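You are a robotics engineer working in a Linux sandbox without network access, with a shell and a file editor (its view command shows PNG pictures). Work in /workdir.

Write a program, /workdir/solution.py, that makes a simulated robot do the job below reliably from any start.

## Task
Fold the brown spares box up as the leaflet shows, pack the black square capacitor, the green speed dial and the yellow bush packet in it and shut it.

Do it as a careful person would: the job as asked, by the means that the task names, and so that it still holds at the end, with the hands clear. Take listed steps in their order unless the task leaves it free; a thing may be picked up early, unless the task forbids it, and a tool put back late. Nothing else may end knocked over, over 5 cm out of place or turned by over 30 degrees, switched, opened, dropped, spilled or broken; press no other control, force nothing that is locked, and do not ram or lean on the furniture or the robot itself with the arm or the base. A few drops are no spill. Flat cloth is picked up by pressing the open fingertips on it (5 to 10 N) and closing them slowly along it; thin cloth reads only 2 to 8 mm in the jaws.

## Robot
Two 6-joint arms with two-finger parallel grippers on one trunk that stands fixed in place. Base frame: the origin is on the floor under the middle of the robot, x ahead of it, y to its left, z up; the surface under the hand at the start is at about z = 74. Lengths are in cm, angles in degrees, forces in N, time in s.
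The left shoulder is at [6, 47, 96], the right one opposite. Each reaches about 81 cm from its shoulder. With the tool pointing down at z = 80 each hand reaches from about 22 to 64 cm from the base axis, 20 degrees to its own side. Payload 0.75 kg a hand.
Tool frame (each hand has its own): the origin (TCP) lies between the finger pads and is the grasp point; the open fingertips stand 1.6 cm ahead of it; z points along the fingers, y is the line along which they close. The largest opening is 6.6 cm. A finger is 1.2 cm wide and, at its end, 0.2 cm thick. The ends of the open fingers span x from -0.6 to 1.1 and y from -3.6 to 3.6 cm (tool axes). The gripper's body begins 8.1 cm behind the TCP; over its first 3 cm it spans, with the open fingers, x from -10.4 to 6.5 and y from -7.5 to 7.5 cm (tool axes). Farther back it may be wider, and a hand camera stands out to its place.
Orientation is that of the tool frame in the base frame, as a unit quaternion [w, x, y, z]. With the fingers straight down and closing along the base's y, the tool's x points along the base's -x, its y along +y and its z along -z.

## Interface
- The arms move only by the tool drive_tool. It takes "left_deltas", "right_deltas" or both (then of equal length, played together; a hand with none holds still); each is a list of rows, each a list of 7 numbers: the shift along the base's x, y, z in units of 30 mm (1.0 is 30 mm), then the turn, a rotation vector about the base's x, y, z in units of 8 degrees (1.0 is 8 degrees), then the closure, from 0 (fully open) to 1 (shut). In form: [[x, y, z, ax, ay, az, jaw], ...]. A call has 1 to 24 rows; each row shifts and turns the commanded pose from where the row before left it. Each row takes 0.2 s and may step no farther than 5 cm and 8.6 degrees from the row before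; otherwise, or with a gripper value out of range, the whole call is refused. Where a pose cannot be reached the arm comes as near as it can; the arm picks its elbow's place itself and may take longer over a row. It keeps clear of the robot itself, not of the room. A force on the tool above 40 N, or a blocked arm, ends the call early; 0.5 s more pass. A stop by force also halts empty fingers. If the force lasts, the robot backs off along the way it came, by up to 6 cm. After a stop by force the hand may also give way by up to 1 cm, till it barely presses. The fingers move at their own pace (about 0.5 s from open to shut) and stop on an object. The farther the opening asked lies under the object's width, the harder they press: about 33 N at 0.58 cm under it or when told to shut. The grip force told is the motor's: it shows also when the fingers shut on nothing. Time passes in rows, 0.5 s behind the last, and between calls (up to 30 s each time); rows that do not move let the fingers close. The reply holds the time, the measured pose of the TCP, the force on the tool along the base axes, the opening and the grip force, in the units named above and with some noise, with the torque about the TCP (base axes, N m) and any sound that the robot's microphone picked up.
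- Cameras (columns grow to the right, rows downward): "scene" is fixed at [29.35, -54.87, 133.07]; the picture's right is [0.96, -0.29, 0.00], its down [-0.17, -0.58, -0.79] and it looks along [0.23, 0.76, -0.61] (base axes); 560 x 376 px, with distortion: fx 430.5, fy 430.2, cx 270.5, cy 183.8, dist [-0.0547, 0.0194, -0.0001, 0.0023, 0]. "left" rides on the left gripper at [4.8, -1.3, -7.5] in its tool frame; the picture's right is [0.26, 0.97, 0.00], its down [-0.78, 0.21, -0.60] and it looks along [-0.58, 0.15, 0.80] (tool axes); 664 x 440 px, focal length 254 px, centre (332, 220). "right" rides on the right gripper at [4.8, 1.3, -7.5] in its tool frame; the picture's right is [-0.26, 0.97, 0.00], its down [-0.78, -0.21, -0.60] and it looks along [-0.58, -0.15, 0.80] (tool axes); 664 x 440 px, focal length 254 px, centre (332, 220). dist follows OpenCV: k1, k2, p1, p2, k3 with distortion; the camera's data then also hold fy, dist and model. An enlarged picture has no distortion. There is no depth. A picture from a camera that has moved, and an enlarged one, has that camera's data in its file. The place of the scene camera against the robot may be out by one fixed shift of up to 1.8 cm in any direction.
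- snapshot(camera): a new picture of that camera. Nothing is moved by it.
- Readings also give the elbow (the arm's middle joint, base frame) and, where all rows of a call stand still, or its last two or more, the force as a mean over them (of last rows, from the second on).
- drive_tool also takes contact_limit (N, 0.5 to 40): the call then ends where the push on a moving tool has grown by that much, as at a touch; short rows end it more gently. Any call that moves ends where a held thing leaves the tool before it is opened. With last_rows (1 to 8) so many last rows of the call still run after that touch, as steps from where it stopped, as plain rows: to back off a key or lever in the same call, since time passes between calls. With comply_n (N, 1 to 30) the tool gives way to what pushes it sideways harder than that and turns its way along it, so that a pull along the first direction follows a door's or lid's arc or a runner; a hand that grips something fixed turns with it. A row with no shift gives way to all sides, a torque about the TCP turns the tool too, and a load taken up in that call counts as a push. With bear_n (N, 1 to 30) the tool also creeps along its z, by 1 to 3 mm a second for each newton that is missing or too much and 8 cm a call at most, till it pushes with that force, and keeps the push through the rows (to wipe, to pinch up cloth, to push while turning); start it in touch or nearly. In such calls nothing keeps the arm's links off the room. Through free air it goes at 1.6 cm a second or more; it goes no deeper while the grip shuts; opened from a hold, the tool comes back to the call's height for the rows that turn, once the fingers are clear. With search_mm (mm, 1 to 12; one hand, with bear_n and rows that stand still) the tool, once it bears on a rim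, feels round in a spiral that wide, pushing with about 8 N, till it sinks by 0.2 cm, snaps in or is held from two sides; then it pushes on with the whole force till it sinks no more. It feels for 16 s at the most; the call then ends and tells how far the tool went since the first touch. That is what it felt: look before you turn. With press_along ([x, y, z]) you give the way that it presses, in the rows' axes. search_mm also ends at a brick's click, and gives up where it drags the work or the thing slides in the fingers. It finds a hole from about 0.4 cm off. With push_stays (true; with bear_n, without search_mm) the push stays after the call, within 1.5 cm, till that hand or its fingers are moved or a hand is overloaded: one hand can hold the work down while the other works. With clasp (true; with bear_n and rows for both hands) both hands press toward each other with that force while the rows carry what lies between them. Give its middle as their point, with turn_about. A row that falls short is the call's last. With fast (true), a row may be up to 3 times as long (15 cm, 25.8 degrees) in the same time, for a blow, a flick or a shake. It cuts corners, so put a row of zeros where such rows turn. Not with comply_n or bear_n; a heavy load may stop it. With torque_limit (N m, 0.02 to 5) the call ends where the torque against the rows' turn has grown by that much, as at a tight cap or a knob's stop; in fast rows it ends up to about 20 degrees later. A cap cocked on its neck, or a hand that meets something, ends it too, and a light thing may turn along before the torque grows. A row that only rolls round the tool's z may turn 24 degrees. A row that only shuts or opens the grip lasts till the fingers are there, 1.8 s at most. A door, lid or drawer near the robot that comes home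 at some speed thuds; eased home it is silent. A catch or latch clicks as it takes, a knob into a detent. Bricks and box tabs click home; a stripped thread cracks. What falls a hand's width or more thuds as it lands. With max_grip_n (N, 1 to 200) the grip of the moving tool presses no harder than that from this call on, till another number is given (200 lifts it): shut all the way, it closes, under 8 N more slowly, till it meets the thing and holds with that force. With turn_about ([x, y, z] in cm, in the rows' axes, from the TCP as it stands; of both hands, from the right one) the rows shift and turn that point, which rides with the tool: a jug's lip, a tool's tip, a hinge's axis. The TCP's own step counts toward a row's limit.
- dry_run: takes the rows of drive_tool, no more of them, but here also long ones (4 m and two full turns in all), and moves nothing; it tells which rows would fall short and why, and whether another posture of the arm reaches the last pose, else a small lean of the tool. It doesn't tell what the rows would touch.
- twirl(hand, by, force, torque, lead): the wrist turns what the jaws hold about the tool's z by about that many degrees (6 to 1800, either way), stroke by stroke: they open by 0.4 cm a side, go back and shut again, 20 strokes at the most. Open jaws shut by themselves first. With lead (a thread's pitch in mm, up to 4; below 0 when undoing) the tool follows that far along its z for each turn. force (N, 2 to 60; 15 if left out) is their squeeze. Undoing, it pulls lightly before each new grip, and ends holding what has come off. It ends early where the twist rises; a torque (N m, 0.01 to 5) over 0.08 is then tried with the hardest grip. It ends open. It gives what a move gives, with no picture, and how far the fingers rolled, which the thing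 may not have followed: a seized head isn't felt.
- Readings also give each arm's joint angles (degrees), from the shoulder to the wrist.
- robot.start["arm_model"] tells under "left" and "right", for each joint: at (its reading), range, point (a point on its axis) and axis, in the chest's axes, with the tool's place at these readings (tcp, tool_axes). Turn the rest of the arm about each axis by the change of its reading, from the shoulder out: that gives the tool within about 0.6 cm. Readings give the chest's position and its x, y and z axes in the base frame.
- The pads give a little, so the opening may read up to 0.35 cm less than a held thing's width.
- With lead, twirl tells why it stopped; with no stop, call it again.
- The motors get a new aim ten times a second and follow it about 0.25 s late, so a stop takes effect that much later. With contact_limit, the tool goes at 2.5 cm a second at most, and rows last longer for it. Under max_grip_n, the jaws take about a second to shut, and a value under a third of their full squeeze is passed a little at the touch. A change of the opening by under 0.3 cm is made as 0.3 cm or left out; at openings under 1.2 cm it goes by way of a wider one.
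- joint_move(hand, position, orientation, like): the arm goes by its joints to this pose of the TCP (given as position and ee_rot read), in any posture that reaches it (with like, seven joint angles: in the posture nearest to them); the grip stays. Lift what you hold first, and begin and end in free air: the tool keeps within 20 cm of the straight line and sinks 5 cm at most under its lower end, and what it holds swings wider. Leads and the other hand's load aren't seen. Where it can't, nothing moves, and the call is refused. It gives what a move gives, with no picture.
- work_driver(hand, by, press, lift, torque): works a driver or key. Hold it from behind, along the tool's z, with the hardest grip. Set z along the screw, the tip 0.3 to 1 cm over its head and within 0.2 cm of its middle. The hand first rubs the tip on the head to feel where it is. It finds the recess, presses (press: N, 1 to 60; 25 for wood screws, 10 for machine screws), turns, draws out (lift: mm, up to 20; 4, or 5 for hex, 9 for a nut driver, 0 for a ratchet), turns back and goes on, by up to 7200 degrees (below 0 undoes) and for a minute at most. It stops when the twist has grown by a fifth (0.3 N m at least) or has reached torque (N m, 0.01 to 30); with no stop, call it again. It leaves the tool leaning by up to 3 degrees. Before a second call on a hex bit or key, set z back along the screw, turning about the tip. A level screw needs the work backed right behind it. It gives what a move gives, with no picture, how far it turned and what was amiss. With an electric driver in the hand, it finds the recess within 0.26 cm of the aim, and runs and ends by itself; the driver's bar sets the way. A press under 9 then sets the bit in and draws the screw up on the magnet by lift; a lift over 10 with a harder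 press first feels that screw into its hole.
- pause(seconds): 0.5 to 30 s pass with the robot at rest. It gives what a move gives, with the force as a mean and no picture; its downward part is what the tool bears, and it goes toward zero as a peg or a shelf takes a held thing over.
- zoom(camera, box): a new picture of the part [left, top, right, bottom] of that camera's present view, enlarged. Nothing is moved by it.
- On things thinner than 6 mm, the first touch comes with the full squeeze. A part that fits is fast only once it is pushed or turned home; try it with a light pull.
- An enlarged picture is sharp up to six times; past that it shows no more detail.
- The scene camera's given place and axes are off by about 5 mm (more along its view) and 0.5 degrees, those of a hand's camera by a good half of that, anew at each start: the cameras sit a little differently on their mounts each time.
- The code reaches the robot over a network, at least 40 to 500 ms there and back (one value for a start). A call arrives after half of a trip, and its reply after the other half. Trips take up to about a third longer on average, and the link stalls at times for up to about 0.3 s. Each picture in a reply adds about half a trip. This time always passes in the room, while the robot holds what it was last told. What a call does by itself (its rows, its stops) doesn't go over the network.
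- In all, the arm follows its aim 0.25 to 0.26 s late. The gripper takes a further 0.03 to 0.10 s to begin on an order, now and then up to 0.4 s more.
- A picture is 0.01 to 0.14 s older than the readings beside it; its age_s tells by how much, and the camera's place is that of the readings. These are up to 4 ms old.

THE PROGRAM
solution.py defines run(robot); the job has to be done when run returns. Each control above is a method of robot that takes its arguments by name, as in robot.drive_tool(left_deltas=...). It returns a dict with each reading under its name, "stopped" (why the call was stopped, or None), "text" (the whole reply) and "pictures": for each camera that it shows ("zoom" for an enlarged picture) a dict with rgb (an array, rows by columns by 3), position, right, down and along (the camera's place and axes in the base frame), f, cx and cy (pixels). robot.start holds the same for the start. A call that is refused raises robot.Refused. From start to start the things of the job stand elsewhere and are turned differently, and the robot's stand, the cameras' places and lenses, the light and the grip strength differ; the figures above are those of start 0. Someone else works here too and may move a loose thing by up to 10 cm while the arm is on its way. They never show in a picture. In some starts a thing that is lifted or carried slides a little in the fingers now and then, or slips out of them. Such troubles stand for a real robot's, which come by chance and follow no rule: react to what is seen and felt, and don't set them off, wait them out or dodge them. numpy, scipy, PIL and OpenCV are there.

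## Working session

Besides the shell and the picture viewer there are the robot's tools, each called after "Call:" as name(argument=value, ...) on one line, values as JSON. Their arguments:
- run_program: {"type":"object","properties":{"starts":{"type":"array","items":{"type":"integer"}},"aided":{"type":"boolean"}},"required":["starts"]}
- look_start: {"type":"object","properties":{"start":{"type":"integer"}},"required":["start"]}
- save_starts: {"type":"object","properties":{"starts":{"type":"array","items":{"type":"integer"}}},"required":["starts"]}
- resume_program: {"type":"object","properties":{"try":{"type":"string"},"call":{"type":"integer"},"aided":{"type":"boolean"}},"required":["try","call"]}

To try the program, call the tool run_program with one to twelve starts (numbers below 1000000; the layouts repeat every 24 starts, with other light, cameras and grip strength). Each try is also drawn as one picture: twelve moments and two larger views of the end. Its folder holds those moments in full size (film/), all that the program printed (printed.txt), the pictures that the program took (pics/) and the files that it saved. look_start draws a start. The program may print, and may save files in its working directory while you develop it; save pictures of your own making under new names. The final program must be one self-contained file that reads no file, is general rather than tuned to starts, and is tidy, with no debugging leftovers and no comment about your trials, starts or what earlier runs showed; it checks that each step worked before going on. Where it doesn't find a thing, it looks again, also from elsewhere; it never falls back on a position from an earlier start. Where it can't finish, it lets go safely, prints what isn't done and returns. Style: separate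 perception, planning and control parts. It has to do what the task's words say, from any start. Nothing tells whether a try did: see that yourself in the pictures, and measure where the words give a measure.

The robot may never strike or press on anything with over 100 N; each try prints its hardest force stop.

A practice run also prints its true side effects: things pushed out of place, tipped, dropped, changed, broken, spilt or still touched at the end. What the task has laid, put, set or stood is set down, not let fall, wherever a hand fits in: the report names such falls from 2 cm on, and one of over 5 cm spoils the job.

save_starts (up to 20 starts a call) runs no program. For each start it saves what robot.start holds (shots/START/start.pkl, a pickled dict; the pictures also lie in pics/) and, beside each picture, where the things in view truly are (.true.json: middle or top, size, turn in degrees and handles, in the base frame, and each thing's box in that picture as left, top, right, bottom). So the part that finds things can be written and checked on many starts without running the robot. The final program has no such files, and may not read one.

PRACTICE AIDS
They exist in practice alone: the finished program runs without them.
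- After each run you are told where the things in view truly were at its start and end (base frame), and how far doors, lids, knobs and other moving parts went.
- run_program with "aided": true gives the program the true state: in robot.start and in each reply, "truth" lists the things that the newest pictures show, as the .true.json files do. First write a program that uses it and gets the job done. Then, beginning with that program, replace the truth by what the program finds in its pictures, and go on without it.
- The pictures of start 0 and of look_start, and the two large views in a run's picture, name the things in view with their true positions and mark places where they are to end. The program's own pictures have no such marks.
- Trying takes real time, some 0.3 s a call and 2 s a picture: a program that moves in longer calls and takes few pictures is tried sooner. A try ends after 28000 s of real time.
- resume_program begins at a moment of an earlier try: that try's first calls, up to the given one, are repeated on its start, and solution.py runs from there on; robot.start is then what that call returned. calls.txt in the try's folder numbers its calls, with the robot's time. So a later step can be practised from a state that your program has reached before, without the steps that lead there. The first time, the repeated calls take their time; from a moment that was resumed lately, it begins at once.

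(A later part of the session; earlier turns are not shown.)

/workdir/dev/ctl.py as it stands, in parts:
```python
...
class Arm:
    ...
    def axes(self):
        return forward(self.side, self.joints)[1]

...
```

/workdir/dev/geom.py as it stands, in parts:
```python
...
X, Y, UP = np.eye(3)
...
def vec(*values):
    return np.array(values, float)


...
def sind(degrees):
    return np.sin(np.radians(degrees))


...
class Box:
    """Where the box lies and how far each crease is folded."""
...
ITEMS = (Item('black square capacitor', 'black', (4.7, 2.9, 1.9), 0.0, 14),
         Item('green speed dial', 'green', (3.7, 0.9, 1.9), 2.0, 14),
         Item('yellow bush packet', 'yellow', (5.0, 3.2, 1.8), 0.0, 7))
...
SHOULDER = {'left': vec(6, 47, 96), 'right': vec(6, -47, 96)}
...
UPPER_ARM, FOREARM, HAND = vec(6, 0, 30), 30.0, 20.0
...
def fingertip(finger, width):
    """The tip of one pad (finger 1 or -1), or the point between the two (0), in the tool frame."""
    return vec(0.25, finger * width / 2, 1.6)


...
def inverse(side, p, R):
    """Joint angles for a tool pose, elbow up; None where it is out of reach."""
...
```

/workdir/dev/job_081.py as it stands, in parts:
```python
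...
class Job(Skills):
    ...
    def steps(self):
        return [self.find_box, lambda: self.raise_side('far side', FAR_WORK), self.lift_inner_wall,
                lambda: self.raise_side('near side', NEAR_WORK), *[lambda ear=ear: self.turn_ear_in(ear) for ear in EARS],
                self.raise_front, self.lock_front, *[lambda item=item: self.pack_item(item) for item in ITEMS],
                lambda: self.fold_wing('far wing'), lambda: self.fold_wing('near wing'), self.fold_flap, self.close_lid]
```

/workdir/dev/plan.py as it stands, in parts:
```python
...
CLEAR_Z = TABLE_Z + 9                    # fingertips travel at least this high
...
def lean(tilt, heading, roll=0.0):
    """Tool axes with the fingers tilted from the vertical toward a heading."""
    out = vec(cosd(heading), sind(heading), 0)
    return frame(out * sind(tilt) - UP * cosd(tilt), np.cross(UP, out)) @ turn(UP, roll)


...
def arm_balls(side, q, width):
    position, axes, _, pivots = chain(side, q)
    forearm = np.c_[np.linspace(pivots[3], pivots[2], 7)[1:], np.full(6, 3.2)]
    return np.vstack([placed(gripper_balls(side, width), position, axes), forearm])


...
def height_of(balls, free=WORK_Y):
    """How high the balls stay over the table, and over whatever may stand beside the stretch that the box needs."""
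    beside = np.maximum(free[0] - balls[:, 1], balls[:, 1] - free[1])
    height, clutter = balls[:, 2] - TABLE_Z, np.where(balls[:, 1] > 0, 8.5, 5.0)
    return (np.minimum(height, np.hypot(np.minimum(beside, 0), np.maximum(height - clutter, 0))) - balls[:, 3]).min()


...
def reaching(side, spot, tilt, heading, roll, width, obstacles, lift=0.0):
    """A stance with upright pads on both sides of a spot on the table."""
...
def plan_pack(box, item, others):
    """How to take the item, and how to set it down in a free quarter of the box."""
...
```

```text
truly, at the start (base frame, cm): brown spares box middle [36.2, 14.0, 74.1], turned -3.0 degrees; black square capacitor middle [59.9, 21.8, 74.9], turned -24.0 degrees; brown spares box inside top [36.2, 14.1, 74.3], turned -3.0 degrees; green speed dial middle [61.3, 13.7, 74.9], turned 66.0 degrees; yellow bush packet middle [58.9, 0.2, 74.9], turned 102.0 degrees; brown spares box back wall middle [36.8, 24.8, 74.1], turned to -0.0 degrees (shut 90.0, open 0.0); brown spares box right back ear middle [47.6, 24.0, 74.1], turned to 0.0 degrees (shut 90.0, open 0.0); brown spares box lid middle [37.4, 35.0, 74.1], turned to 0.0 degrees (shut 90.0, open 0.0); brown spares box right lid wing middle [47.2, 34.8, 74.1], turned to 0.0 degrees (shut 90.0, open 0.0); brown spares box left back ear middle [26.0, 25.3, 74.1], turned to 0.0 degrees (shut 90.0, open 0.0); brown spares box right side middle [47.0, 13.3, 74.1], turned to -0.0 degrees (shut 90.0, open 0.0); brown spares box inner wall middle [35.2, -2.8, 74.1], turned to -0.0 degrees (shut 90.0, open 0.0); brown spares box wall top middle [35.4, 0.2, 74.1], turned to -0.0 degrees (shut 90.0, open 0.0); brown spares box left front ear middle [24.8, 3.9, 74.1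], turned to -0.0 degrees (shut 90.0, open 0.0); brown spares box left lid wing middle [27.7, 36.0, 74.1], turned to 0.0 degrees (shut 90.0, open 0.0); brown spares box front wall middle [35.6, 3.1, 74.1], turned to -0.0 degrees (shut 90.0, open 0.0)
truly, at the end (base frame, cm): brown spares box middle [40.7, -4.7, 74.1], turned 0.0 degrees; brown spares box wall top middle [40.7, -12.5, 79.5], turned to 81.0 degrees (shut 90.0, open 0.0); brown spares box lid middle [40.7, -4.0, 79.3], turned to 93.6 degrees (shut 90.0, open 0.0); brown spares box left lid wing middle [33.1, -4.3, 77.2], turned to 93.9 degrees (shut 90.0, open 0.0); brown spares box inner wall middle [40.7, -12.2, 76.9], turned to 98.1 degrees (shut 90.0, open 0.0); brown spares box lid flap middle [40.7, -11.7, 76.9], turned to 86.2 degrees (shut 90.0, open 0.0); brown spares box front wall middle [40.7, -12.9, 76.8], turned to 89.5 degrees (shut 90.0, open 0.0); brown spares box left side middle [32.6, -4.8, 76.8], turned to 91.4 degrees (shut 90.0, open 0.0); brown spares box back wall middle [40.6, 3.6, 76.8], turned to 87.7 degrees (shut 90.0, open 0.0); brown spares box right side middle [48.8, -4.6, 76.8], turned to 89.7 degrees (shut 90.0, open 0.0); small folded blue t-shirt middle [40.0, -32.0, 77.1], turned -89.0 degrees; small folded grey t-shirt middle [40.3, -31.5, 75.0], turned -91.0 degrees; leaflet middle [77.8, 17.3, 87.3], turned -92.0 degrees
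truly, parts that move: brown spares box back wall turns from 90 (shut) to 0 (open) degrees: -0 at the start, -1.6 to 90.5 on the way, 87.7 at the end; brown spares box right back ear turns from 90 (shut) to 0 (open) degrees: 0 at the start, -25.6 to 151.5 on the way, 89.5 at the end; brown spares box lid turns from 90 (shut) to 0 (open) degrees: 0 at the start, -0.5 to 94.7 on the way, 93.6 at the end; brown spares box right lid wing turns from 90 (shut) to 0 (open) degrees: 0 at the start, 0 to 172 on the way, 95.2 at the end; brown spares box left back ear turns from 90 (shut) to 0 (open) degrees: 0 at the start, -31 to 149.9 on the way, 89.5 at the end; brown spares box right side turns from 90 (shut) to 0 (open) degrees: -0 at the start, -0 to 145.5 on the way, 89.7 at the end; brown spares box inner wall turns from 90 (shut) to 0 (open) degrees: -0 at the start, -0 to 126.4 on the way, 98.1 at the end; brown spares box wall top turns from 90 (shut) to 0 (open) degrees: -0 at the start, -2 to 81.4 on the way, 81 at the end
The box is folded, packed and shut.

start 160: the program ran to its end; ended at 1603 s after 921 calls; force stops 0; side effects: none; picture: runs/096_start160/film.png
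truly, at the start (base frame, cm): brown spares box middle [39.3, 10.5, 74.1], turned -8.0 degrees; black square capacitor middle [61.5, 28.0, 74.9], turned 150.0 degrees; brown spares box inside top [39.3, 10.7, 74.3], turned -8.0 degrees; green speed dial middle [62.3, 6.0, 74.9], turned -37.0 degrees; yellow bush packet middle [58.2, -2.4, 74.9], turned 57.0 degrees; brown spares box inner wall middle [37.0, -6.1, 74.1], turned to -0.0 degrees (shut 90.0, open 0.0); brown spares box left back ear middle [30.1, 22.7, 74.1], turned to 0.0 degrees (shut 90.0, open 0.0); brown spares box wall top middle [37.4, -3.1, 74.1], turned to -0.0 degrees (shut 90.0, open 0.0); brown spares box back wall middle [40.8, 21.3, 74.1], turned to -0.0 degrees (shut 90.0, open 0.0); brown spares box front wall middle [37.8, -0.2, 74.1], turned to -0.0 degrees (shut 90.0, open 0.0); brown spares box left front ear middle [27.1, 1.4, 74.1], turned to -0.0 degrees (shut 90.0, open 0.0); brown spares box left side middle [28.6, 12.0, 74.1], turned to -0.0 degrees (shut 90.0, open 0.0); brown spares box left lid wing middle [32.6, 33.1, 74.1], turned to 0.0 degrees (shut 90.0, open 0.0); brown spares box lid middle [42.2, 31.5, 74.1], turned to 0.0 degrees (shut 90.0, open 0.0); brown spares box right front ear middle [48.5, -1.6, 74.1], turned to -0.0 degrees (shut 90.0, open 0.0); brown spares box right back ear middle [51.5, 19.7, 74.1], turned to 0.0 degrees (shut 90.0, open 0.0)
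truly, at the end (base frame, cm): brown spares box inside top [39.3, -5.9, 74.3], turned -4.0 degrees; brown spares box wall top middle [38.7, -13.9, 79.5], turned to 79.6 degrees (shut 90.0, open 0.0); brown spares box lid middle [39.3, -5.4, 79.1], turned to 94.7 degrees (shut 90.0, open 0.0); brown spares box inner wall middle [38.7, -13.5, 77.0], turned to 99.5 degrees (shut 90.0, open 0.0); brown spares box front wall middle [38.7, -14.2, 76.8], turned to 89.6 degrees (shut 90.0, open 0.0); brown spares box lid flap middle [38.8, -13.1, 76.6], turned to 85.2 degrees (shut 90.0, open 0.0); brown spares box left lid wing middle [31.8, -5.1, 77.1], turned to 94.8 degrees (shut 90.0, open 0.0); brown spares box left side middle [31.2, -5.5, 76.8], turned to 91.4 degrees (shut 90.0, open 0.0); brown spares box back wall middle [39.9, 2.2, 76.8], turned to 87.8 degrees (shut 90.0, open 0.0); brown spares box right side middle [47.4, -6.7, 76.8], turned to 89.7 degrees (shut 90.0, open 0.0); small folded blue t-shirt middle [40.0, -32.0, 77.1], turned -89.0 degrees; small folded grey t-shirt middle [40.3, -31.6, 75.0], turned -91.0 degrees; leaflet middle [77.1, 12.0, 87.3], turned -90.0 degrees
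truly, parts that move: brown spares box inner wall turns from 90 (shut) to 0 (open) degrees: -0 at the start, -0 to 133.2 on the way, 99.5 at the end; brown spares box left back ear turns from 90 (shut) to 0 (open) degrees: 0 at the start, -41.3 to 152.4 on the way, 89.5 at the end; brown spares box wall top turns from 90 (shut) to 0 (open) degrees: -0 at the start, -2.4 to 80.1 on the way, 79.6 at the end; brown spares box back wall turns from 90 (shut) to 0 (open) degrees: -0 at the start, -1.5 to 90.5 on the way, 87.8 at the end; brown spares box front wall turns from 90 (shut) to 0 (open) degrees: -0 at the start, -0 to 90.5 on the way, 89.6 at the end; brown spares box left front ear turns from 90 (shut) to 0 (open) degrees: -0 at the start, -41.4 to 148.7 on the way, 89.6 at the end; brown spares box left side turns from 90 (shut) to 0 (open) degrees: -0 at the start, -0 to 150 on the way, 91.4 at the end; brown spares box left lid wing turns from 90 (shut) to 0 (open) degrees: 0 at the start, 0 to 172 on the way, 94.8 at the end
The box is folded, packed and shut.

start 161: the program ran to its end; ended at 1336 s after 843 calls; force stops 0; side effects: none; picture: runs/096_start161/film.png
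truly, at the start (base frame, cm): brown spares box middle [38.0, 1.4, 74.1], turned -17.0 degrees; black square capacitor middle [60.4, 19.1, 74.9], turned -89.0 degrees; brown spares box inside top [38.0, 1.6, 74.3], turned -17.0 degrees; green speed dial middle [61.4, 26.8, 74.9], turned -7.0 degrees; yellow bush packet middle [60.0, 5.1, 74.9], turned 73.0 degrees; brown spares box front wall middle [34.8, -8.9, 74.1], turned to -0.0 degrees (shut 90.0, open 0.0); brown spares box wall top middle [34.0, -11.8, 74.1], turned to -0.0 degrees (shut 90.0, open 0.0); brown spares box left front ear middle [24.5, -5.7, 74.1], turned to -0.0 degrees (shut 90.0, open 0.0); brown spares box inner wall middle [33.1, -14.6, 74.1], turned to -0.0 degrees (shut 90.0, open 0.0); brown spares box left side middle [27.7, 4.6, 74.1], turned to -0.0 degrees (shut 90.0, open 0.0); brown spares box right front ear middle [45.2, -12.0, 74.1], turned to -0.0 degrees (shut 90.0, open 0.0); brown spares box right side middle [48.3, -1.7, 74.1], turned to -0.0 degrees (shut 90.0, open 0.0); brown spares box back wall middle [41.2, 11.8, 74.1], turned to -0.0 degrees (shut 90.0, open 0.0); brown spares box left back ear middle [30.8, 14.9, 74.1], turned to 0.0 degrees (shut 90.0, open 0.0); brown spares box left lid wing middle [35.0, 24.8, 74.1], turned to 0.0 degrees (shut 90.0, open 0.0); brown spares box right back ear middle [51.5, 8.5, 74.1], turned to 0.0 degrees (shut 90.0, open 0.0)
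truly, at the end (base frame, cm): brown spares box middle [39.0, -4.5, 74.1], turned -6.0 degrees; brown spares box inside top [39.0, -4.3, 74.3], turned -6.0 degrees; brown spares box wall top middle [38.1, -12.3, 79.5], turned to 79.5 degrees (shut 90.0, open 0.0); brown spares box lid middle [39.0, -3.8, 79.1], turned to 94.7 degrees (shut 90.0, open 0.0); brown spares box inner wall middle [38.2, -11.9, 77.0], turned to 99.6 degrees (shut 90.0, open 0.0); brown spares box front wall middle [38.1, -12.6, 76.8], turned to 89.6 degrees (shut 90.0, open 0.0); brown spares box lid flap middle [38.2, -11.5, 76.6], turned to 85.1 degrees (shut 90.0, open 0.0); brown spares box left lid wing middle [31.5, -3.3, 77.1], turned to 94.2 degrees (shut 90.0, open 0.0); brown spares box left side middle [30.9, -3.7, 76.8], turned to 91.4 degrees (shut 90.0, open 0.0); brown spares box back wall middle [39.8, 3.7, 76.8], turned to 87.8 degrees (shut 90.0, open 0.0); brown spares box right side middle [47.1, -5.4, 76.8], turned to 89.7 degrees (shut 90.0, open 0.0); small folded blue t-shirt middle [40.0, -32.0, 77.1], turned -89.0 degrees; small folded grey t-shirt middle [40.3, -31.5, 75.0], turned -91.0 degrees; leaflet middle [76.7, 17.3, 87.3], turned -93.0 degrees
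truly, parts that move: brown spares box front wall turns from 90 (shut) to 0 (open) degrees: -0 at the start, -0 to 90.5 on the way, 89.6 at the end; brown spares box wall top turns from 90 (shut) to 0 (open) degrees: -0 at the start, -1.5 to 80.6 on the way, 79.5 at the end; brown spares box left front ear turns from 90 (shut) to 0 (open) degrees: -0 at the start, -31.2 to 148.6 on the way, 89.6 at the end; brown spares box inner wall turns from 90 (shut) to 0 (open) degrees: -0 at the start, -0 to 137.1 on the way, 99.6 at the end; brown spares box left side turns from 90 (shut) to 0 (open) degrees: -0 at the start, -0 to 147.6 on the way, 91.4 at the end; brown spares box right front ear turns from 90 (shut) to 0 (open) degrees: -0 at the start, -47.2 to 149.6 on the way, 89.6 at the end; brown spares box right side turns from 90 (shut) to 0 (open) degrees: -0 at the start, -0 to 151.6 on the way, 89.7 at the end; brown spares box back wall turns from 90 (shut) to 0 (open) degrees: -0 at the start, -1.3 to 90.5 on the way, 87.8 at the end
The box is folded, packed and shut.

start 162: the program ran to its end; ended at 1558 s after 910 calls; force stops 0; side effects: none; picture: runs/096_start162/film.png
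truly, at the start (base frame, cm): brown spares box middle [36.1, 19.3, 74.1], turned -17.0 degrees; black square capacitor middle [56.9, 13.3, 74.9], turned 2.0 degrees; brown spares box inside top [36.2, 19.4, 74.3], turned -17.0 degrees; green speed dial middle [61.8, 1.2, 74.9], turned 131.0 degrees; yellow bush packet middle [51.6, 1.0, 74.9], turned -152.0 degrees; brown spares box back wall middle [39.2, 29.7, 74.1], turned to -0.0 degrees (shut 90.0, open 0.0); brown spares box lid middle [42.2, 39.5, 74.1], turned to 0.0 degrees (shut 90.0, open 0.0); brown spares box left lid wing middle [32.9, 42.6, 74.1], turned to 0.0 degrees (shut 90.0, open 0.0); brown spares box left back ear middle [28.9, 32.7, 74.1], turned to 0.0 degrees (shut 90.0, open 0.0); brown spares box right lid wing middle [51.6, 37.1, 74.1], turned to 0.0 degrees (shut 90.0, open 0.0); brown spares box right back ear middle [49.6, 26.5, 74.1], turned to 0.0 degrees (shut 90.0, open 0.0); brown spares box lid flap middle [45.0, 48.9, 74.1], turned to 0.0 degrees (shut 90.0, open 0.0); long spacer middle [36.8, 56.5, 78.6], turned 90.0 degrees; brown spares box left side middle [25.8, 22.4, 74.1], turned to -0.0 degrees (shut 90.0, open 0.0); brown spares box inner wall middle [31.3, 3.2, 74.1], turned to -0.0 degrees (shut 90.0, open 0.0); brown spares box right side middle [46.5, 16.2, 74.1], turned to -0.0 degrees (shut 90.0, open 0.0)
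truly, at the end (base frame, cm): brown spares box middle [40.6, -7.0, 74.1], turned 1.0 degrees; brown spares box inside top [40.6, -6.8, 74.3], turned 1.0 degrees; brown spares box wall top middle [40.7, -14.9, 79.5], turned to 80.6 degrees (shut 90.0, open 0.0); brown spares box lid middle [40.6, -6.3, 79.1], turned to 94.5 degrees (shut 90.0, open 0.0); brown spares box left lid wing middle [33.1, -6.7, 77.1], turned to 94.9 degrees (shut 90.0, open 0.0); brown spares box left side middle [32.5, -7.1, 76.8], turned to 91.4 degrees (shut 90.0, open 0.0); brown spares box inner wall middle [40.7, -14.5, 76.9], turned to 98.6 degrees (shut 90.0, open 0.0); brown spares box front wall middle [40.7, -15.2, 76.8], turned to 89.6 degrees (shut 90.0, open 0.0); brown spares box lid flap middle [40.7, -14.0, 76.6], turned to 85.3 degrees (shut 90.0, open 0.0); brown spares box back wall middle [40.5, 1.3, 76.8], turned to 87.8 degrees (shut 90.0, open 0.0); brown spares box right side middle [48.8, -6.9, 76.8], turned to 89.7 degrees (shut 90.0, open 0.0); small folded blue t-shirt middle [40.0, -32.0, 77.1], turned -89.0 degrees; small folded grey t-shirt middle [40.3, -31.6, 75.0], turned -91.0 degrees; leaflet middle [77.7, 14.0, 87.3], turned -90.0 degrees
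truly, parts that move: brown spares box back wall turns from 90 (shut) to 0 (open) degrees: -0 at the start, -1.6 to 90.5 on the way, 87.8 at the end; brown spares box lid turns from 90 (shut) to 0 (open) degrees: 0 at the start, -0.5 to 94.7 on the way, 94.5 at the end; brown spares box left lid wing turns from 90 (shut) to 0 (open) degrees: 0 at the start, 0 to 172 on the way, 94.9 at the end; brown spares box left back ear turns from 90 (shut) to 0 (open) degrees: 0 at the start, -36.8 to 150.7 on the way, 89.5 at the end; brown spares box right lid wing turns from 90 (shut) to 0 (open) degrees: 0 at the start, 0 to 172 on the way, 95 at the end; brown spares box right back ear turns from 90 (shut) to 0 (open) degrees: 0 at the start, -24.8 to 154.3 on the way, 89.5 at the end; brown spares box lid flap turns from 90 (shut) to 0 (open) degrees: 0 at the start, 0 to 134.2 on the way, 85.3 at the end; brown spares box left side turns from 90 (shut) to 0 (open) degrees: -0 at the start, -0 to 148.9 on the way, 91.4 at the end
The box is folded, packed and shut.
```

```bash
cd /workdir; ls runs/096_start155 runs/096_start155/film; ls runs/096_start155/pics | wc -l; head -c 1500 runs/096_start155/calls.txt; echo; cat dev/mp.py; cat dev/dbg.py
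```

```text
runs/096_start155:
calls.txt
film
film.png
pics
printed.txt
solution.py

runs/096_start155/film:
00_0s.png
01_57s.png
02_104s.png
03_174s.png
04_278s.png
05_431s.png
06_694s.png
07_861s.png
08_1059s.png
09_1304s.png
10_1607s.png
11_1909s.png
494
1 2.2 s drive_tool
2 2.3 s snapshot
3 2.4 s snapshot
4 7.7 s drive_tool
5 7.8 s snapshot
6 7.9 s snapshot
7 10.6 s drive_tool
8 10.6 s snapshot
9 10.7 s snapshot
10 15.2 s drive_tool
11 18.4 s drive_tool
12 21.6 s drive_tool
13 21.7 s snapshot
14 21.8 s snapshot
15 25.1 s drive_tool
16 25.1 s snapshot
17 25.3 s snapshot
18 29.0 s drive_tool
19 29.0 s snapshot
20 29.2 s snapshot
21 34.3 s drive_tool
22 34.4 s snapshot
23 34.5 s snapshot
24 41.4 s drive_tool
25 41.5 s snapshot
26 41.6 s snapshot
27 43.1 s drive_tool
28 43.9 s drive_tool
29 45.4 s drive_tool
30 47.0 s drive_tool
31 48.6 s drive_tool
32 49.6 s drive_tool
33 50.5 s drive_tool
34 51.5 s drive_tool
35 56.9 s drive_tool
36 57.9 s drive_tool
37 59.0 s drive_tool
38 61.2 s drive_tool
39 64.4 s drive_tool
40 64.5 s snapshot
41 64.6 s snapshot
42 68.8 s drive_tool
43 68.8 s snapshot
44 68.9 s snapshot
45 70.4 s drive_tool
46 71.2 s drive_tool
47 72.8 s drive_tool
48 74.3 s drive_tool
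49 75.3 s drive_tool
50 76.3 s drive_tool
51 77.2 s drive_tool
52 79.1 s drive_tool
53 79.2 s snapshot
54 80.7 s drive_tool
55 81.4 s drive_tool
56 83.0 s drive_tool
57 84.6 s drive_tool
58 85.8 s drive_tool
59 86.9 s drive_tool
60 88.3 s drive_tool
61 89.7 s drive_tool
62 91.0 s drive_tool
63 92.4 s drive_tool
64 93.8 s drive_tool
65 95.2 s drive_tool
66 96.5 s drive_tool
67 98.1 s drive_tool
68 99.5 s drive_tool
69 101.9 s drive_tool
70 101.9 s snapshot
71 104.0 s drive_tool
72 104.0 s snapshot
73 106.6 s drive_tool
74 108.0 s drive_tool
7
import sys,glob
from PIL import Image, ImageDraw
run=sys.argv[1]; ims=[]
for n in sys.argv[2:]:
    f=sorted(glob.glob(f'/workdir/runs/{run}/pics/{n}_*.png'))[0]
    im=Image.open(f).convert('RGB').resize((498,330)); ImageDraw.Draw(im).text((4,4),n,fill=(255,0,0)); ims.append(im)
W=3; H=(len(ims)+W-1)//W
m=Image.new('RGB',(498*W,330*H))
for i,im in enumerate(ims): m.paste(im,(498*(i%W),330*(i//W)))
m.save('/workdir/dev/m.png')
import builtins,pickle,glob,os,time as _time
import job,see,ctl,plan
from job import *
np.set_printoptions(precision=1,suppress=True,linewidth=200)
NAME={'left side':'near side','right side':'far side','left front ear':'near front ear','right front ear':'far front ear','left back ear':'near back ear','right back ear':'far back ear','front wall':'front','wall top':'top','inner wall':'inner','back wall':'back','lid':'lid','lid flap':'flap','left lid wing':'near wing','right lid wing':'far wing'}
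short=lambda k:''.join(w[0] for w in k.split()) if ' ' in k else k
_files={}; LAST=int(open('/workdir/dev/last').read())
def log(*a,f='log.txt'):
    for n in {f,'more.txt'}:
        if n not in _files: _files[n]=open(n,'w')
        _files[n].write(' '.join(map(str,a))+'\n'); _files[n].flush()
def more(*a): log(*a,f='more.txt')
def desc(st):
    z=st.axes[:,2]; return f"{st.side[0]} tilt{np.degrees(np.arccos(-z[2])):.0f} az{np.degrees(np.arctan2(z[1],z[0])):.0f} x{st.axes[:,0].round(1)} f{st.finger} e{st.ease:.1f}"
class Spy:
    def __init__(s,robot):
        s.robot=robot; s.start=robot.start; s.Refused=robot.Refused; s.T={}; s.calls=0; s.time=robot.start['time']; s.shots=[]; s.take(robot.start)
    def take(s,r):
        s.live={t['name']:t for t in r.get('truth',[])}; s.T.update(s.live); s.time=r.get('time',s.time)
    def __getattr__(s,name):
        def call(**k):
            s.calls+=1; r=getattr(s.robot,name)(**k); s.take(r); return r
        return call
    def box(s):
        b=s.T['brown spares box']; box=Box(*b['centre'][:2],b['yaw'],{NAME[n[17:]]:t['now'] for n,t in s.T.items() if n[17:] in NAME}); box.tilt=b['tilt']; return box
class DEyes(Eyes):
    fits=[]
    def take(s,side):
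        v=super().take(side); a=s.arms[side]
        v.pack=dict(side=side,png=cv2.imencode('.png',v.rgb)[1],eye=v.eye,axes=v.axes,f=v.focal,c=v.middle,joints=a.joints,opening=a.opening,hue=v.card_hue,call=JOB[0].spy.calls)
        return v
    def track(s,views,box,unsure,*a):
        s.last=(views,box,unsure); s.fit=super().track(views,box,unsure,*a); s.fits.append((s.fit,s.last)); return s.fit
    def confirm(s,views,box,unsure):
        s.last=(views,box,unsure); s.fit=super().confirm(views,box,unsure); return s.fit
class DHands(Hands):
    def note(s,r):
        super().note(r); j=s.job; b=j.box
        ex=[l[:160] for l in r['text'].split('\n') if not l.startswith(('left_','right_','time','chest','truth','stops so','left j','right j'))]
        if ex: log('TXT',r['time'],ex,f='log.txt' if r['stopped'] and 'held thing' not in r['stopped'] or 'heard' in str(ex) else 'more.txt')
    def play(s,rows,**o):
        try: super().play(rows,**o)
        finally:
            b=s.job.box
            more(' ',s.robot.calls,s.robot.time,*[f"{a.side[0]}{b.local(a.tip).round(1)} F{(b.axes.T@a.force).round(0)} w{a.opening:.1f}".replace('. ',' ').replace('  ',' ') for a in rows],f"b{o['bear_n']:.0f}" if 'bear_n' in o else '',s.job.changes())
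class DJob(Job):
    assist=False
    def __init__(s,robot):
        JOB[:]=[s]; s.spy=robot=Spy(robot); job.Hands,job.Eyes=DHands,DEyes; super().__init__(robot); s.hands.job=s; s.step=0; s.seen={}; s.told={}; s.aided=bool(robot.T)
        builtins.print=lambda *a,**k:log('PRINT',s.spy.time,*a)
        off=lambda f:abs(float(os.path.basename(f)[:-4])-robot.start['time'])
        if robot.start['time']>1: log('start',robot.start['time'],robot.start['left_position'])
        for f in sorted([f for f in sorted(glob.glob("/workdir/runs/*/ck/*.pkl"))[::-1] if off(f)<0.7],key=lambda f:round(off(f),1)):
            c=pickle.load(open(f,'rb'))
            if np.allclose(c['at'],robot.start['left_position'],atol=0.08):
                for side,v in c['arms'].items(): vars(s.arms[side]).update(v)
                vars(s.eyes).update(c['eyes']); c['job'].pop('locked',0); vars(s).update(c['job']); s.hands.clicks=c['clicks']; robot.T=c['T']|robot.T; robot.calls=c['calls']; log('resumed',f[14:],'step',s.step); s.resumed=True; break
    def checkpoint(s):
        s.hands.wait(0.5); os.makedirs('ck',exist_ok=True)
        pickle.dump(dict(at=s.hands.reply['left_position'],arms={k:dict(vars(a)) for k,a in s.arms.items()},eyes={k:v for k,v in vars(s.eyes).items() if k not in('robot','snapshot','arms','last','fit')},
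            job={k:v for k,v in vars(s).items() if k not in('spy','hands','arms','eyes','seen','told','aided','assist','views')},clicks=s.hands.clicks,T=s.spy.T,calls=s.spy.calls),open(f"ck/{s.spy.time:.1f}.pkl",'wb'))
    def changes(s):
        if not s.aided: return ''
        b=s.spy.box(); now={short(k):f'{v:.0f}'.replace('-0','0') for k,v in b.angles.items()}|{'box':f'({b.origin[0]:.1f},{b.origin[1]:.1f},{b.yaw:.0f})','tilt':str(b.tilt)}|{i.colour:'(%.1f,%.1f,%.1f)t%s'%(*b.local(vec(*t['centre'])),t['tilt']) for i in ITEMS for t in [s.spy.T.get(i.name)] if t and 10<=s.step<=12}
        o=' '.join(f'{k}={v}' for k,v in now.items() if s.seen.get(k,'0')!=v); s.seen=now; return o
    def report(s,kind):
        views,prior,full=s.eyes.last; unsure=full if kind=='glance' else full[0]; fit=s.eyes.fit; e=fit.box
        if s.aided and kind=='look': s.spy.snapshot(camera='scene')
        t=s.spy.box() if s.aided else e
        if not hasattr(s,'offset'): s.offset=e.origin-t.origin; log('offset',s.offset[:2],*[a.error for a in s.arms.values()])
        t=t.shifted(s.offset)
        os.makedirs('views',exist_ok=True); pickle.dump(dict(kind=kind,views=[v.pack for v in views],prior=prior,unsure=full,truth=t if s.aided else None,est=e,live=list(s.spy.live),T=s.spy.T),open(f'views/{s.spy.calls:04d}.pkl','wb'))
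        d=np.r_[e.origin[:2]-t.origin[:2],e.yaw-t.yaw]; o=[]; miss=np.linalg.norm(d[:2])>1.2 or abs(d[2])>4
        for k,v in t.angles.items():
            err=e.angles[k]-v
            if abs(v-s.told.get(k,0))>2.5 or abs(err)>4 or k in unsure: o.append(f'{short(k)}={v:.0f}'+(f'({err:+.0f})' if abs(err)>=2.5 else '')); s.told[k]=v
            miss|=abs(err)>10 and not(s.step==17 and (kind=='glance' and k not in unsure or 'wing' in k))
        if kind=='look': s.checkpoint()
        log(kind[0].upper(),f'{s.spy.time:.0f}s c{s.spy.calls} q{fit.quality:.2f}/{fit.shown:.0f} ({t.origin[0]:.1f},{t.origin[1]:.1f},{t.yaw:.0f})'+(f'{d.round(1)}' if abs(d[:2]).max()>0.45 or abs(d[2])>1.5 else ''),*o,'MISS'*bool(miss),f='log.txt' if kind=='look' or unsure or miss else 'more.txt')
        if miss and s.assist:
            s.box=Box(*(t if np.linalg.norm(d[:2])>1.2 or abs(d[2])>4 else e).origin[:2],t.yaw,{k:v if abs(e.angles[k]-v)>6 else e.angles[k] for k,v in t.angles.items()})
            if kind=='look': s.checkpoint(); log('  fixed c%d'%s.spy.calls)
    def look(s,*a):
        s.eyes.fits.clear()
        try: super().look(*a)
        finally:
            if s.eyes.fits: s.eyes.fit,s.eyes.last=max(s.eyes.fits,key=lambda f:f[0].quality); s.report('look')
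    def glance(s,*a):
        try: super().glance(*a)
        finally: s.report('glance')
    def travel(s,*st):
        more('travel',*map(desc,st)); super().travel(*st)
    def go(s,last=LAST):
        try:
            if s.__dict__.pop('resumed',0) and 10<=s.step<=12: s.look()
            for s.step in range(s.step,min(last+1,18)):
                more('STEP',s.step); s.ensure(s.tasks()[s.step-1]) if s.step else s.find_box()
            log('END',s.spy.time)
        except Trouble as t: log('FAIL step',s.step,s.spy.time,t)
_find=job.find_item
def find(views,item,box,middle,reach):
    e=_find(views,item,box,middle,reach); j=JOB[0]; t=j.spy.T.get(item.name); o=None
    if e is not None:
        o=str(e.place[:2])
        if t: o+=str(np.r_[e.place[:2]-t['centre'][:2]-j.offset[:2]+(turn(UP,t['yaw'])@X*0.4*(item.colour=='black'))[:2],(e.yaw-t['yaw']+90)%180-90])
    if len(views)==1:
        os.makedirs('close',exist_ok=True); pickle.dump(dict(views=[views[0].pack],est=box,item=item,T=j.spy.T,offset=j.offset),open(f'close/{j.spy.calls:04d}.pkl','wb'))
    log('  item',item.colour,o,f='log.txt' if len(views)==1 else 'more.txt'); return e
job.find_item=find; JOB=[]
for n in ('drag','fold','fold_ear','nudge','pull','roll','carry','pack','lift_lid','shut','press_lid'):
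    if hasattr(Skills,n):
        def f(s,*a,n=n): log('>',n,*[getattr(x,'name',x) for x in a if type(x)!=tuple]); return getattr(Skills,n)(s,*a)
        setattr(DJob,n,f)
```

View /workdir/runs/096_start155/film.png

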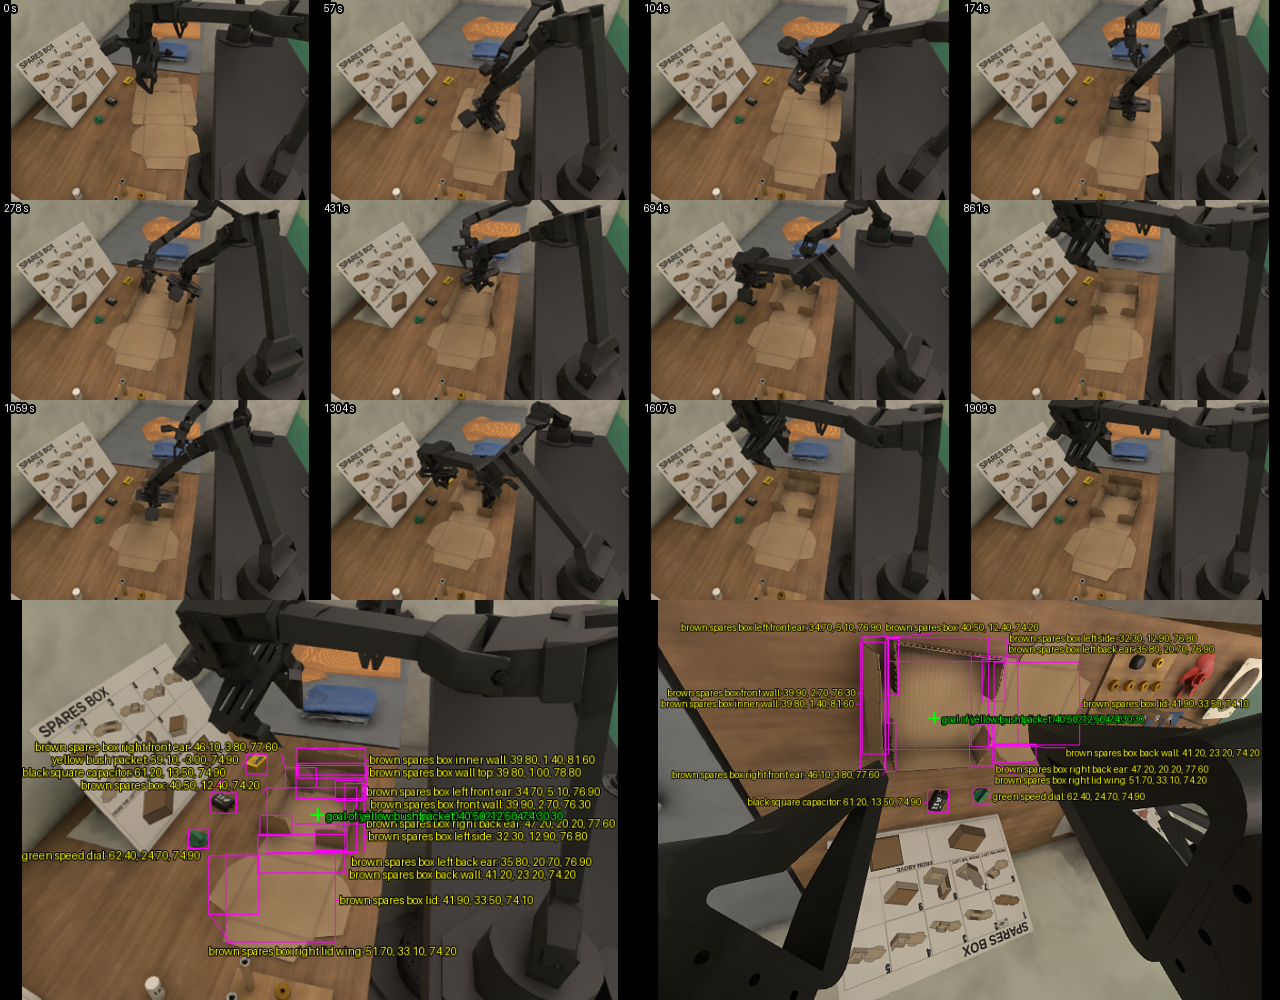

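```bash
cd /workdir/dev; cat > t20.py <<'E'
from plan import *
import time
box=Box(35.1,-3.9,0,{'far side':90,'near side':90,'front':90,'top':81,'inner':99,'near front ear':90,'far front ear':90,'near back ear':88,'far back ear':88})
cap=replace(ITEMS[0],place=vec(37.7,0.4,74.3),yaw=99); dial=replace(ITEMS[1],place=vec(38.6,-6.8,74.3),yaw=178)
for x,y,yaw in ((63.3,-2.4,51),(63.7,-0.7,49),(64.2,-0.7,49),(64.5,0,45),(63.7,-0.7,55),(63.7,-0.7,40)):
    it=replace(ITEMS[2],place=vec(x,y,74),yaw=yaw); t=time.time()
    try:
        a,b=plan_pack(box,it,[cap,dial]); z=a.axes[:,2]; print(x,y,yaw,a.side,round(a.ease,2),round(b.ease,2),'tilt',np.degrees(np.arccos(-z[2])).round(),'az',np.degrees(np.arctan2(z[1],z[0])).round(),a.steps[0].width,round(time.time()-t,1))
    except Trouble as e: print(x,y,yaw,e)
E
python t20.py; cat ../runs/096_start154/printed.txt | head -5; tail -120 ../runs/096_start154/calls.txt | awk '{printf "%s:%s:%s ", $1,$2,substr($4,1,1)}'; ls ../runs/096_start154/pics | tail -100 | grep png | tr '\n' ' '
```

```text
63.3 -2.4 51 right 0.21 0.73 tilt 54.0 az 51.0 5.800000000000001 0.1
63.7 -0.7 49 no hand can get at the yellow bush packet
64.2 -0.7 49 no hand can get at the yellow bush packet
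64.5 0 45 no hand can get at the yellow bush packet
63.7 -0.7 55 no hand can get at the yellow bush packet
63.7 -0.7 40 no hand can get at the yellow bush packet
While trying to pack the yellow bush packet: no hand can get at the yellow bush packet
While trying to pack the yellow bush packet: no hand can get at the yellow bush packet
While trying to pack the yellow bush packet: no hand can get at the yellow bush packet
While trying to pack the yellow bush packet: no hand can get at the yellow bush packet
While trying to pack the yellow bush packet: no hand can get at the yellow bush packet
532:942.7:d 533:947.1:d 534:947.4:s 535:947.8:s 536:951.5:d 537:951.8:s 538:953.4:d 539:954.4:d 540:955.4:d 541:958.3:d 542:962.5:d 543:964.9:d 544:966.9:d 545:969.9:d 546:970.1:s 547:970.6:s 548:975.7:d 549:976.0:s 550:977.2:d 551:979.0:d 552:980.0:d 553:981.8:d 554:983.5:d 555:984.9:d 556:986.3:d 557:987.3:d 558:988.2:d 559:989.2:d 560:993.8:d 561:996.4:d 562:999.6:d 563:999.9:s 564:1001.8:d 565:1002.8:d 566:1003.8:d 567:1004.9:d 568:1006.6:d 569:1008.4:d 570:1010.2:d 571:1012.2:d 572:1014.7:d 573:1019.3:d 574:1019.5:s 575:1020.0:s 576:1024.0:d 577:1024.3:s 578:1029.2:d 579:1029.5:s 580:1030.7:d 581:1032.5:d 582:1033.5:d 583:1035.2:d 584:1037.0:d 585:1038.4:d 586:1039.8:d 587:1040.9:d 588:1041.9:d 589:1042.9:d 590:1046.8:d 591:1049.4:d 592:1052.0:d 593:1052.2:s 594:1054.2:d 595:1055.4:d 596:1056.5:d 597:1057.5:d 598:1059.4:d 599:1061.2:d 600:1063.0:d 601:1065.8:d 602:1068.2:d 603:1073.8:d 604:1075.6:d 605:1075.8:s 606:1076.2:s 607:1081.2:d 608:1081.4:s 609:1082.6:d 610:1084.6:d 611:1085.6:d 612:1086.5:d 613:1087.5:d 614:1089.3:d 615:1091.2:d 616:1092.3:d 617:1093.7:d 618:1095.1:d 619:1096.5:d 620:1097.5:d 621:1098.4:d 622:1102.6:d 623:1105.9:d 624:1108.9:d 625:1109.1:s 626:1111.5:d 627:1113.0:d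 628:1116.5:d 629:1116.7:s 630:1117.1:s 631:1119.0:d 632:1119.3:s 633:1119.7:s 634:1121.7:d 635:1121.9:s 636:1122.3:s 637:1124.3:d 638:1124.5:s 639:1125.0:s 640:1127.1:d 641:1127.4:s 642:1127.8:s 643:1129.8:d 644:1130.0:s 645:1130.4:s 646:1132.3:d 647:1132.6:s 648:1133.0:s 649:1135.0:d 650:1135.2:s 651:1135.6:s 433_right.png 434_left.png 444_right.png 467_left.png 468_right.png 471_left.png 472_right.png 483_left.png 496_left.png 497_right.png 501_left.png 502_right.png 512_left.png 525_left.png 526_right.png 529_right.png 530_left.png 539_right.png 588_left.png 589_right.png 591_right.png 600_left.png 601_right.png 603_left.png 618_left.png 629_left.png 630_right.png 632_left.png 634_left.png 648_left.png 661_left.png 662_right.png 664_right.png 681_right.png 686_left.png 687_right.png 689_left.png 690_right.png 692_left.png 693_right.png 695_left.png 696_right.png 698_left.png 699_right.png 701_left.png 702_right.png 704_left.png 705_right.png 707_left.png 708_right.png 
```

View /workdir/runs/096_start154/film.png

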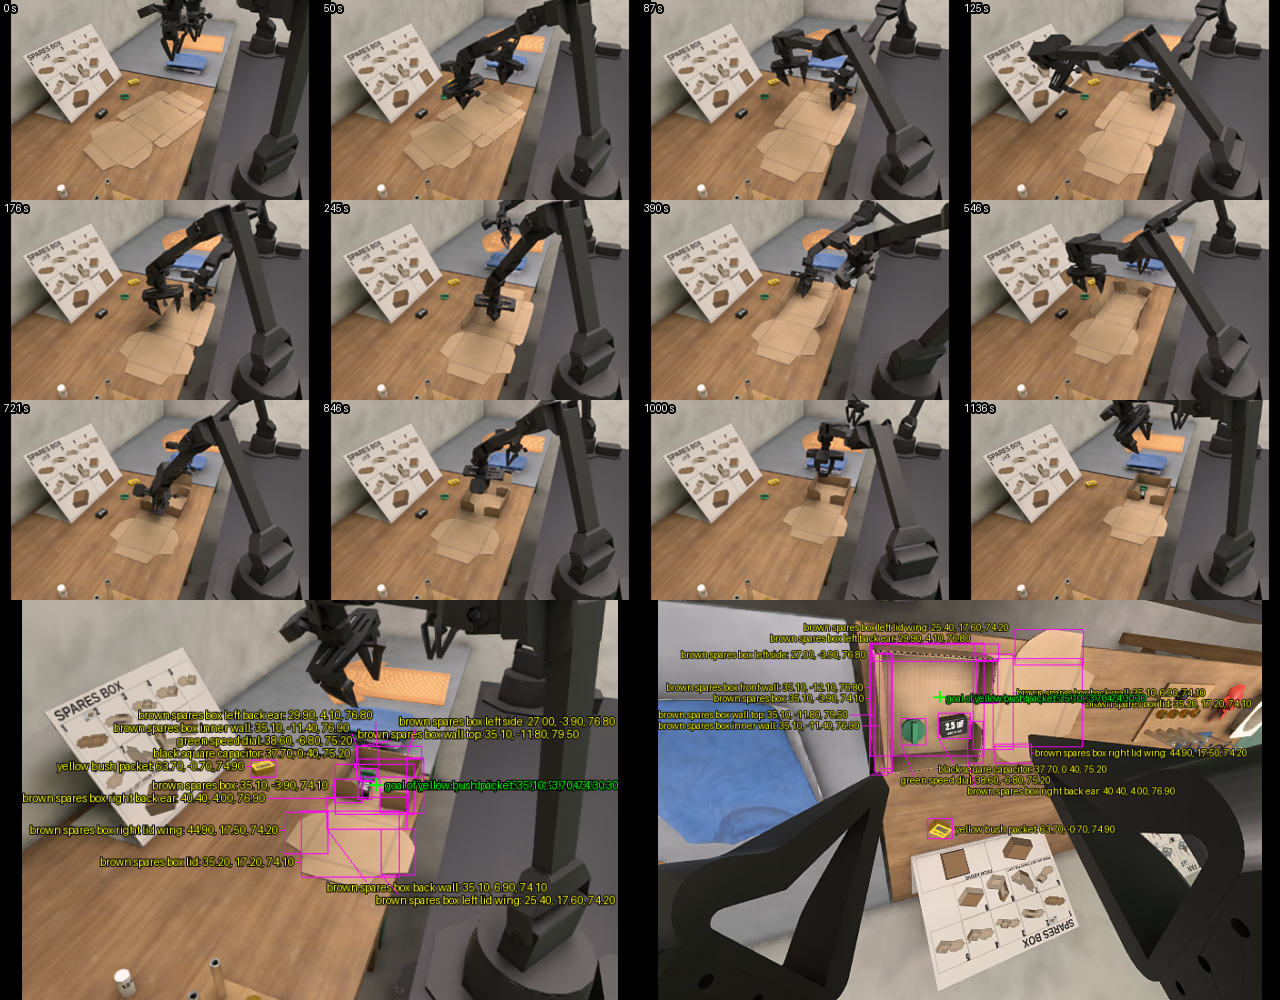

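```bash
cd /workdir/dev; cat > t21.py <<'E'
from plan import *
np.set_printoptions(precision=2,suppress=True,linewidth=200)
spot=vec(63.7,-0.7,74)
for tilt in (40,44,47,50,54,60):
  for roll in (0,180):
    for heading in (39,49):
        side='right'; axes=lean(tilt,heading,roll); point=spot+axes[:,2]*vec(.9,.9,0)+UP*0.6*sind(tilt); ready=vec(*(point-axes[:,2]*9)[:2],CLEAR_Z+1)
        o=[]
        for p in (ready,point):
            pos=p-axes@fingertip(0,5.8); q=inverse(side,pos,axes)
            if q is None: o.append(None); continue
            b=arm_balls(side,q,5.8)
            o.append((q.round(0),np.linalg.norm(pos-axes[:,2]*HAND-SHOULDER[side]).round(1),round(height_of(b,(-17,50)),1)))
        print(tilt,roll,heading,*o, round(reaching(side,spot,tilt,heading,roll,5.8,vec(0,0,-50)[None]).ease,2))
E
python t21.py; cd ..; python dev/mp.py 096_start154 661 662 664 681 686 687
```

```text
40 0 39 (array([39., 50., 60.,  0., 30., -1.]), np.float64(55.3), np.float64(10.4)) None -inf
40 0 49 (array([ 35.,  51.,  58.,  16.,  33., -24.]), np.float64(55.7), np.float64(9.3)) None -inf
40 180 39 (array([ 39.,  49.,  62.,   0.,  29., 179.]), np.float64(54.9), np.float64(7.6)) None -inf
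40 180 49 (array([ 35.,  50.,  60.,  17.,  32., 155.]), np.float64(55.3), np.float64(7.1)) None -inf
44 0 39 (array([39., 47., 67.,  1., 22., -1.]), np.float64(53.7), np.float64(9.6)) (array([39., 77., 26.,  0., 33., -1.]), np.float64(60.1), np.float64(2.4)) -0.85
44 0 49 (array([ 35.,  48.,  65.,  23.,  26., -31.]), np.float64(54.1), np.float64(8.4)) (array([ 36.,  79.,  22.,  15.,  37., -21.]), np.float64(60.3), np.float64(2.4)) -1.14
44 180 39 (array([ 39.,  47.,  68.,   1.,  21., 179.]), np.float64(53.3), np.float64(6.5)) (array([ 39.,  75.,  31.,   0.,  30., 179.]), np.float64(59.7), np.float64(1.4)) -0.64
44 180 49 (array([ 35.,  48.,  66.,  24.,  25., 147.]), np.float64(53.7), np.float64(6.0)) (array([ 36.,  77.,  27.,  16.,  34., 157.]), np.float64(60.0), np.float64(1.4)) -0.86
47 0 39 (array([39., 46., 71.,  1., 16., -1.]), np.float64(52.5), np.float64(9.0)) (array([39., 74., 34.,  1., 25., -1.]), np.float64(59.4), np.float64(1.9)) -0.47
47 0 49 (array([ 35.,  47.,  69.,  31.,  21., -40.]), np.float64(53.0), np.float64(7.7)) (array([ 36.,  75.,  31.,  20.,  29., -26.]), np.float64(59.7), np.float64(1.9)) -0.65
47 180 39 (array([ 39.,  46.,  73.,   1.,  15., 179.]), np.float64(52.2), np.float64(5.6)) (array([ 39.,  73.,  37.,   1.,  23., 179.]), np.float64(59.1), np.float64(0.6)) -0.35
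47 180 49 (array([ 34.,  47.,  71.,  33.,  20., 139.]), np.float64(52.6), np.float64(5.1)) (array([ 36.,  74.,  34.,  21.,  27., 152.]), np.float64(59.4), np.float64(0.6)) -0.52
50 0 39 (array([39., 45., 75.,  2., 10., -2.]), np.float64(51.4), np.float64(8.4)) (array([39., 72., 40.,  1., 18., -1.]), np.float64(58.8), np.float64(1.3)) -0.25
50 0 49 (array([ 34.,  46.,  73.,  44.,  16., -52.]), np.float64(51.9), np.float64(7.1)) (array([ 36.,  73.,  37.,  27.,  23., -33.]), np.float64(59.1), np.float64(1.3)) -0.4
50 180 39 (array([ 39.,  45.,  76.,   2.,   9., 178.]), np.float64(51.1), np.float64(4.8)) (array([ 39.,  71.,  42.,   1.,  17., 179.]), np.float64(58.5), np.float64(-0.2)) -0.26
50 180 49 (array([ 34.,  46.,  74.,  46.,  16., 125.]), np.float64(51.6), np.float64(4.3)) (array([ 36.,  73.,  39.,  28.,  21., 145.]), np.float64(58.8), np.float64(-0.2)) -0.32
54 0 39 (array([39., 44., 80.,  7.,  2., -7.]), np.float64(50.1), np.float64(7.6)) (array([39., 71., 45.,  1., 11., -2.]), np.float64(58.0), np.float64(0.6)) -0.21
54 0 49 (array([ 34.,  45.,  78.,  71.,  13., -79.]), np.float64(50.7), np.float64(6.3)) (array([ 36.,  72.,  43.,  41.,  16., -48.]), np.float64(58.4), np.float64(0.6)) -0.22
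54 180 39 (array([ 39.,  44.,  81.,  12.,   1., 168.]), np.float64(49.8), np.float64(3.7)) (array([ 39.,  70.,  46.,   2.,   9., 178.]), np.float64(57.8), np.float64(-1.3)) -0.51
54 180 49 (array([34., 45., 79., 75., 13., 97.]), np.float64(50.4), np.float64(3.2)) (array([ 36.,  71.,  44.,  44.,  15., 129.]), np.float64(58.1), np.float64(-1.3)) -0.51
60 0 39 (array([  39.,   43.,   85.,  178.,    9., -178.]), np.float64(48.4), np.float64(6.5)) (array([  39.,   70.,   50.,  121.,    0., -121.]), np.float64(57.1), np.float64(-0.5)) -0.39
60 0 49 (array([  33.,   44.,   83.,  116.,   15., -124.]), np.float64(49.0), np.float64(5.0)) (array([ 36.,  71.,  48.,  82.,  12., -89.]), np.float64(57.5), np.float64(-0.5)) -0.19
60 180 39 (array([ 39.,  43.,  86., 178.,   9.,   2.]), np.float64(48.2), np.float64(2.0)) (array([ 39.,  70.,  51., 165.,   1.,  14.]), np.float64(57.0), np.float64(-2.9)) -1.15
60 180 49 (array([ 33.,  44.,  84., 119.,  15.,  53.]), np.float64(48.8), np.float64(1.6)) (array([35., 71., 49., 86., 12., 87.]), np.float64(57.4), np.float64(-2.9)) -1.15
```

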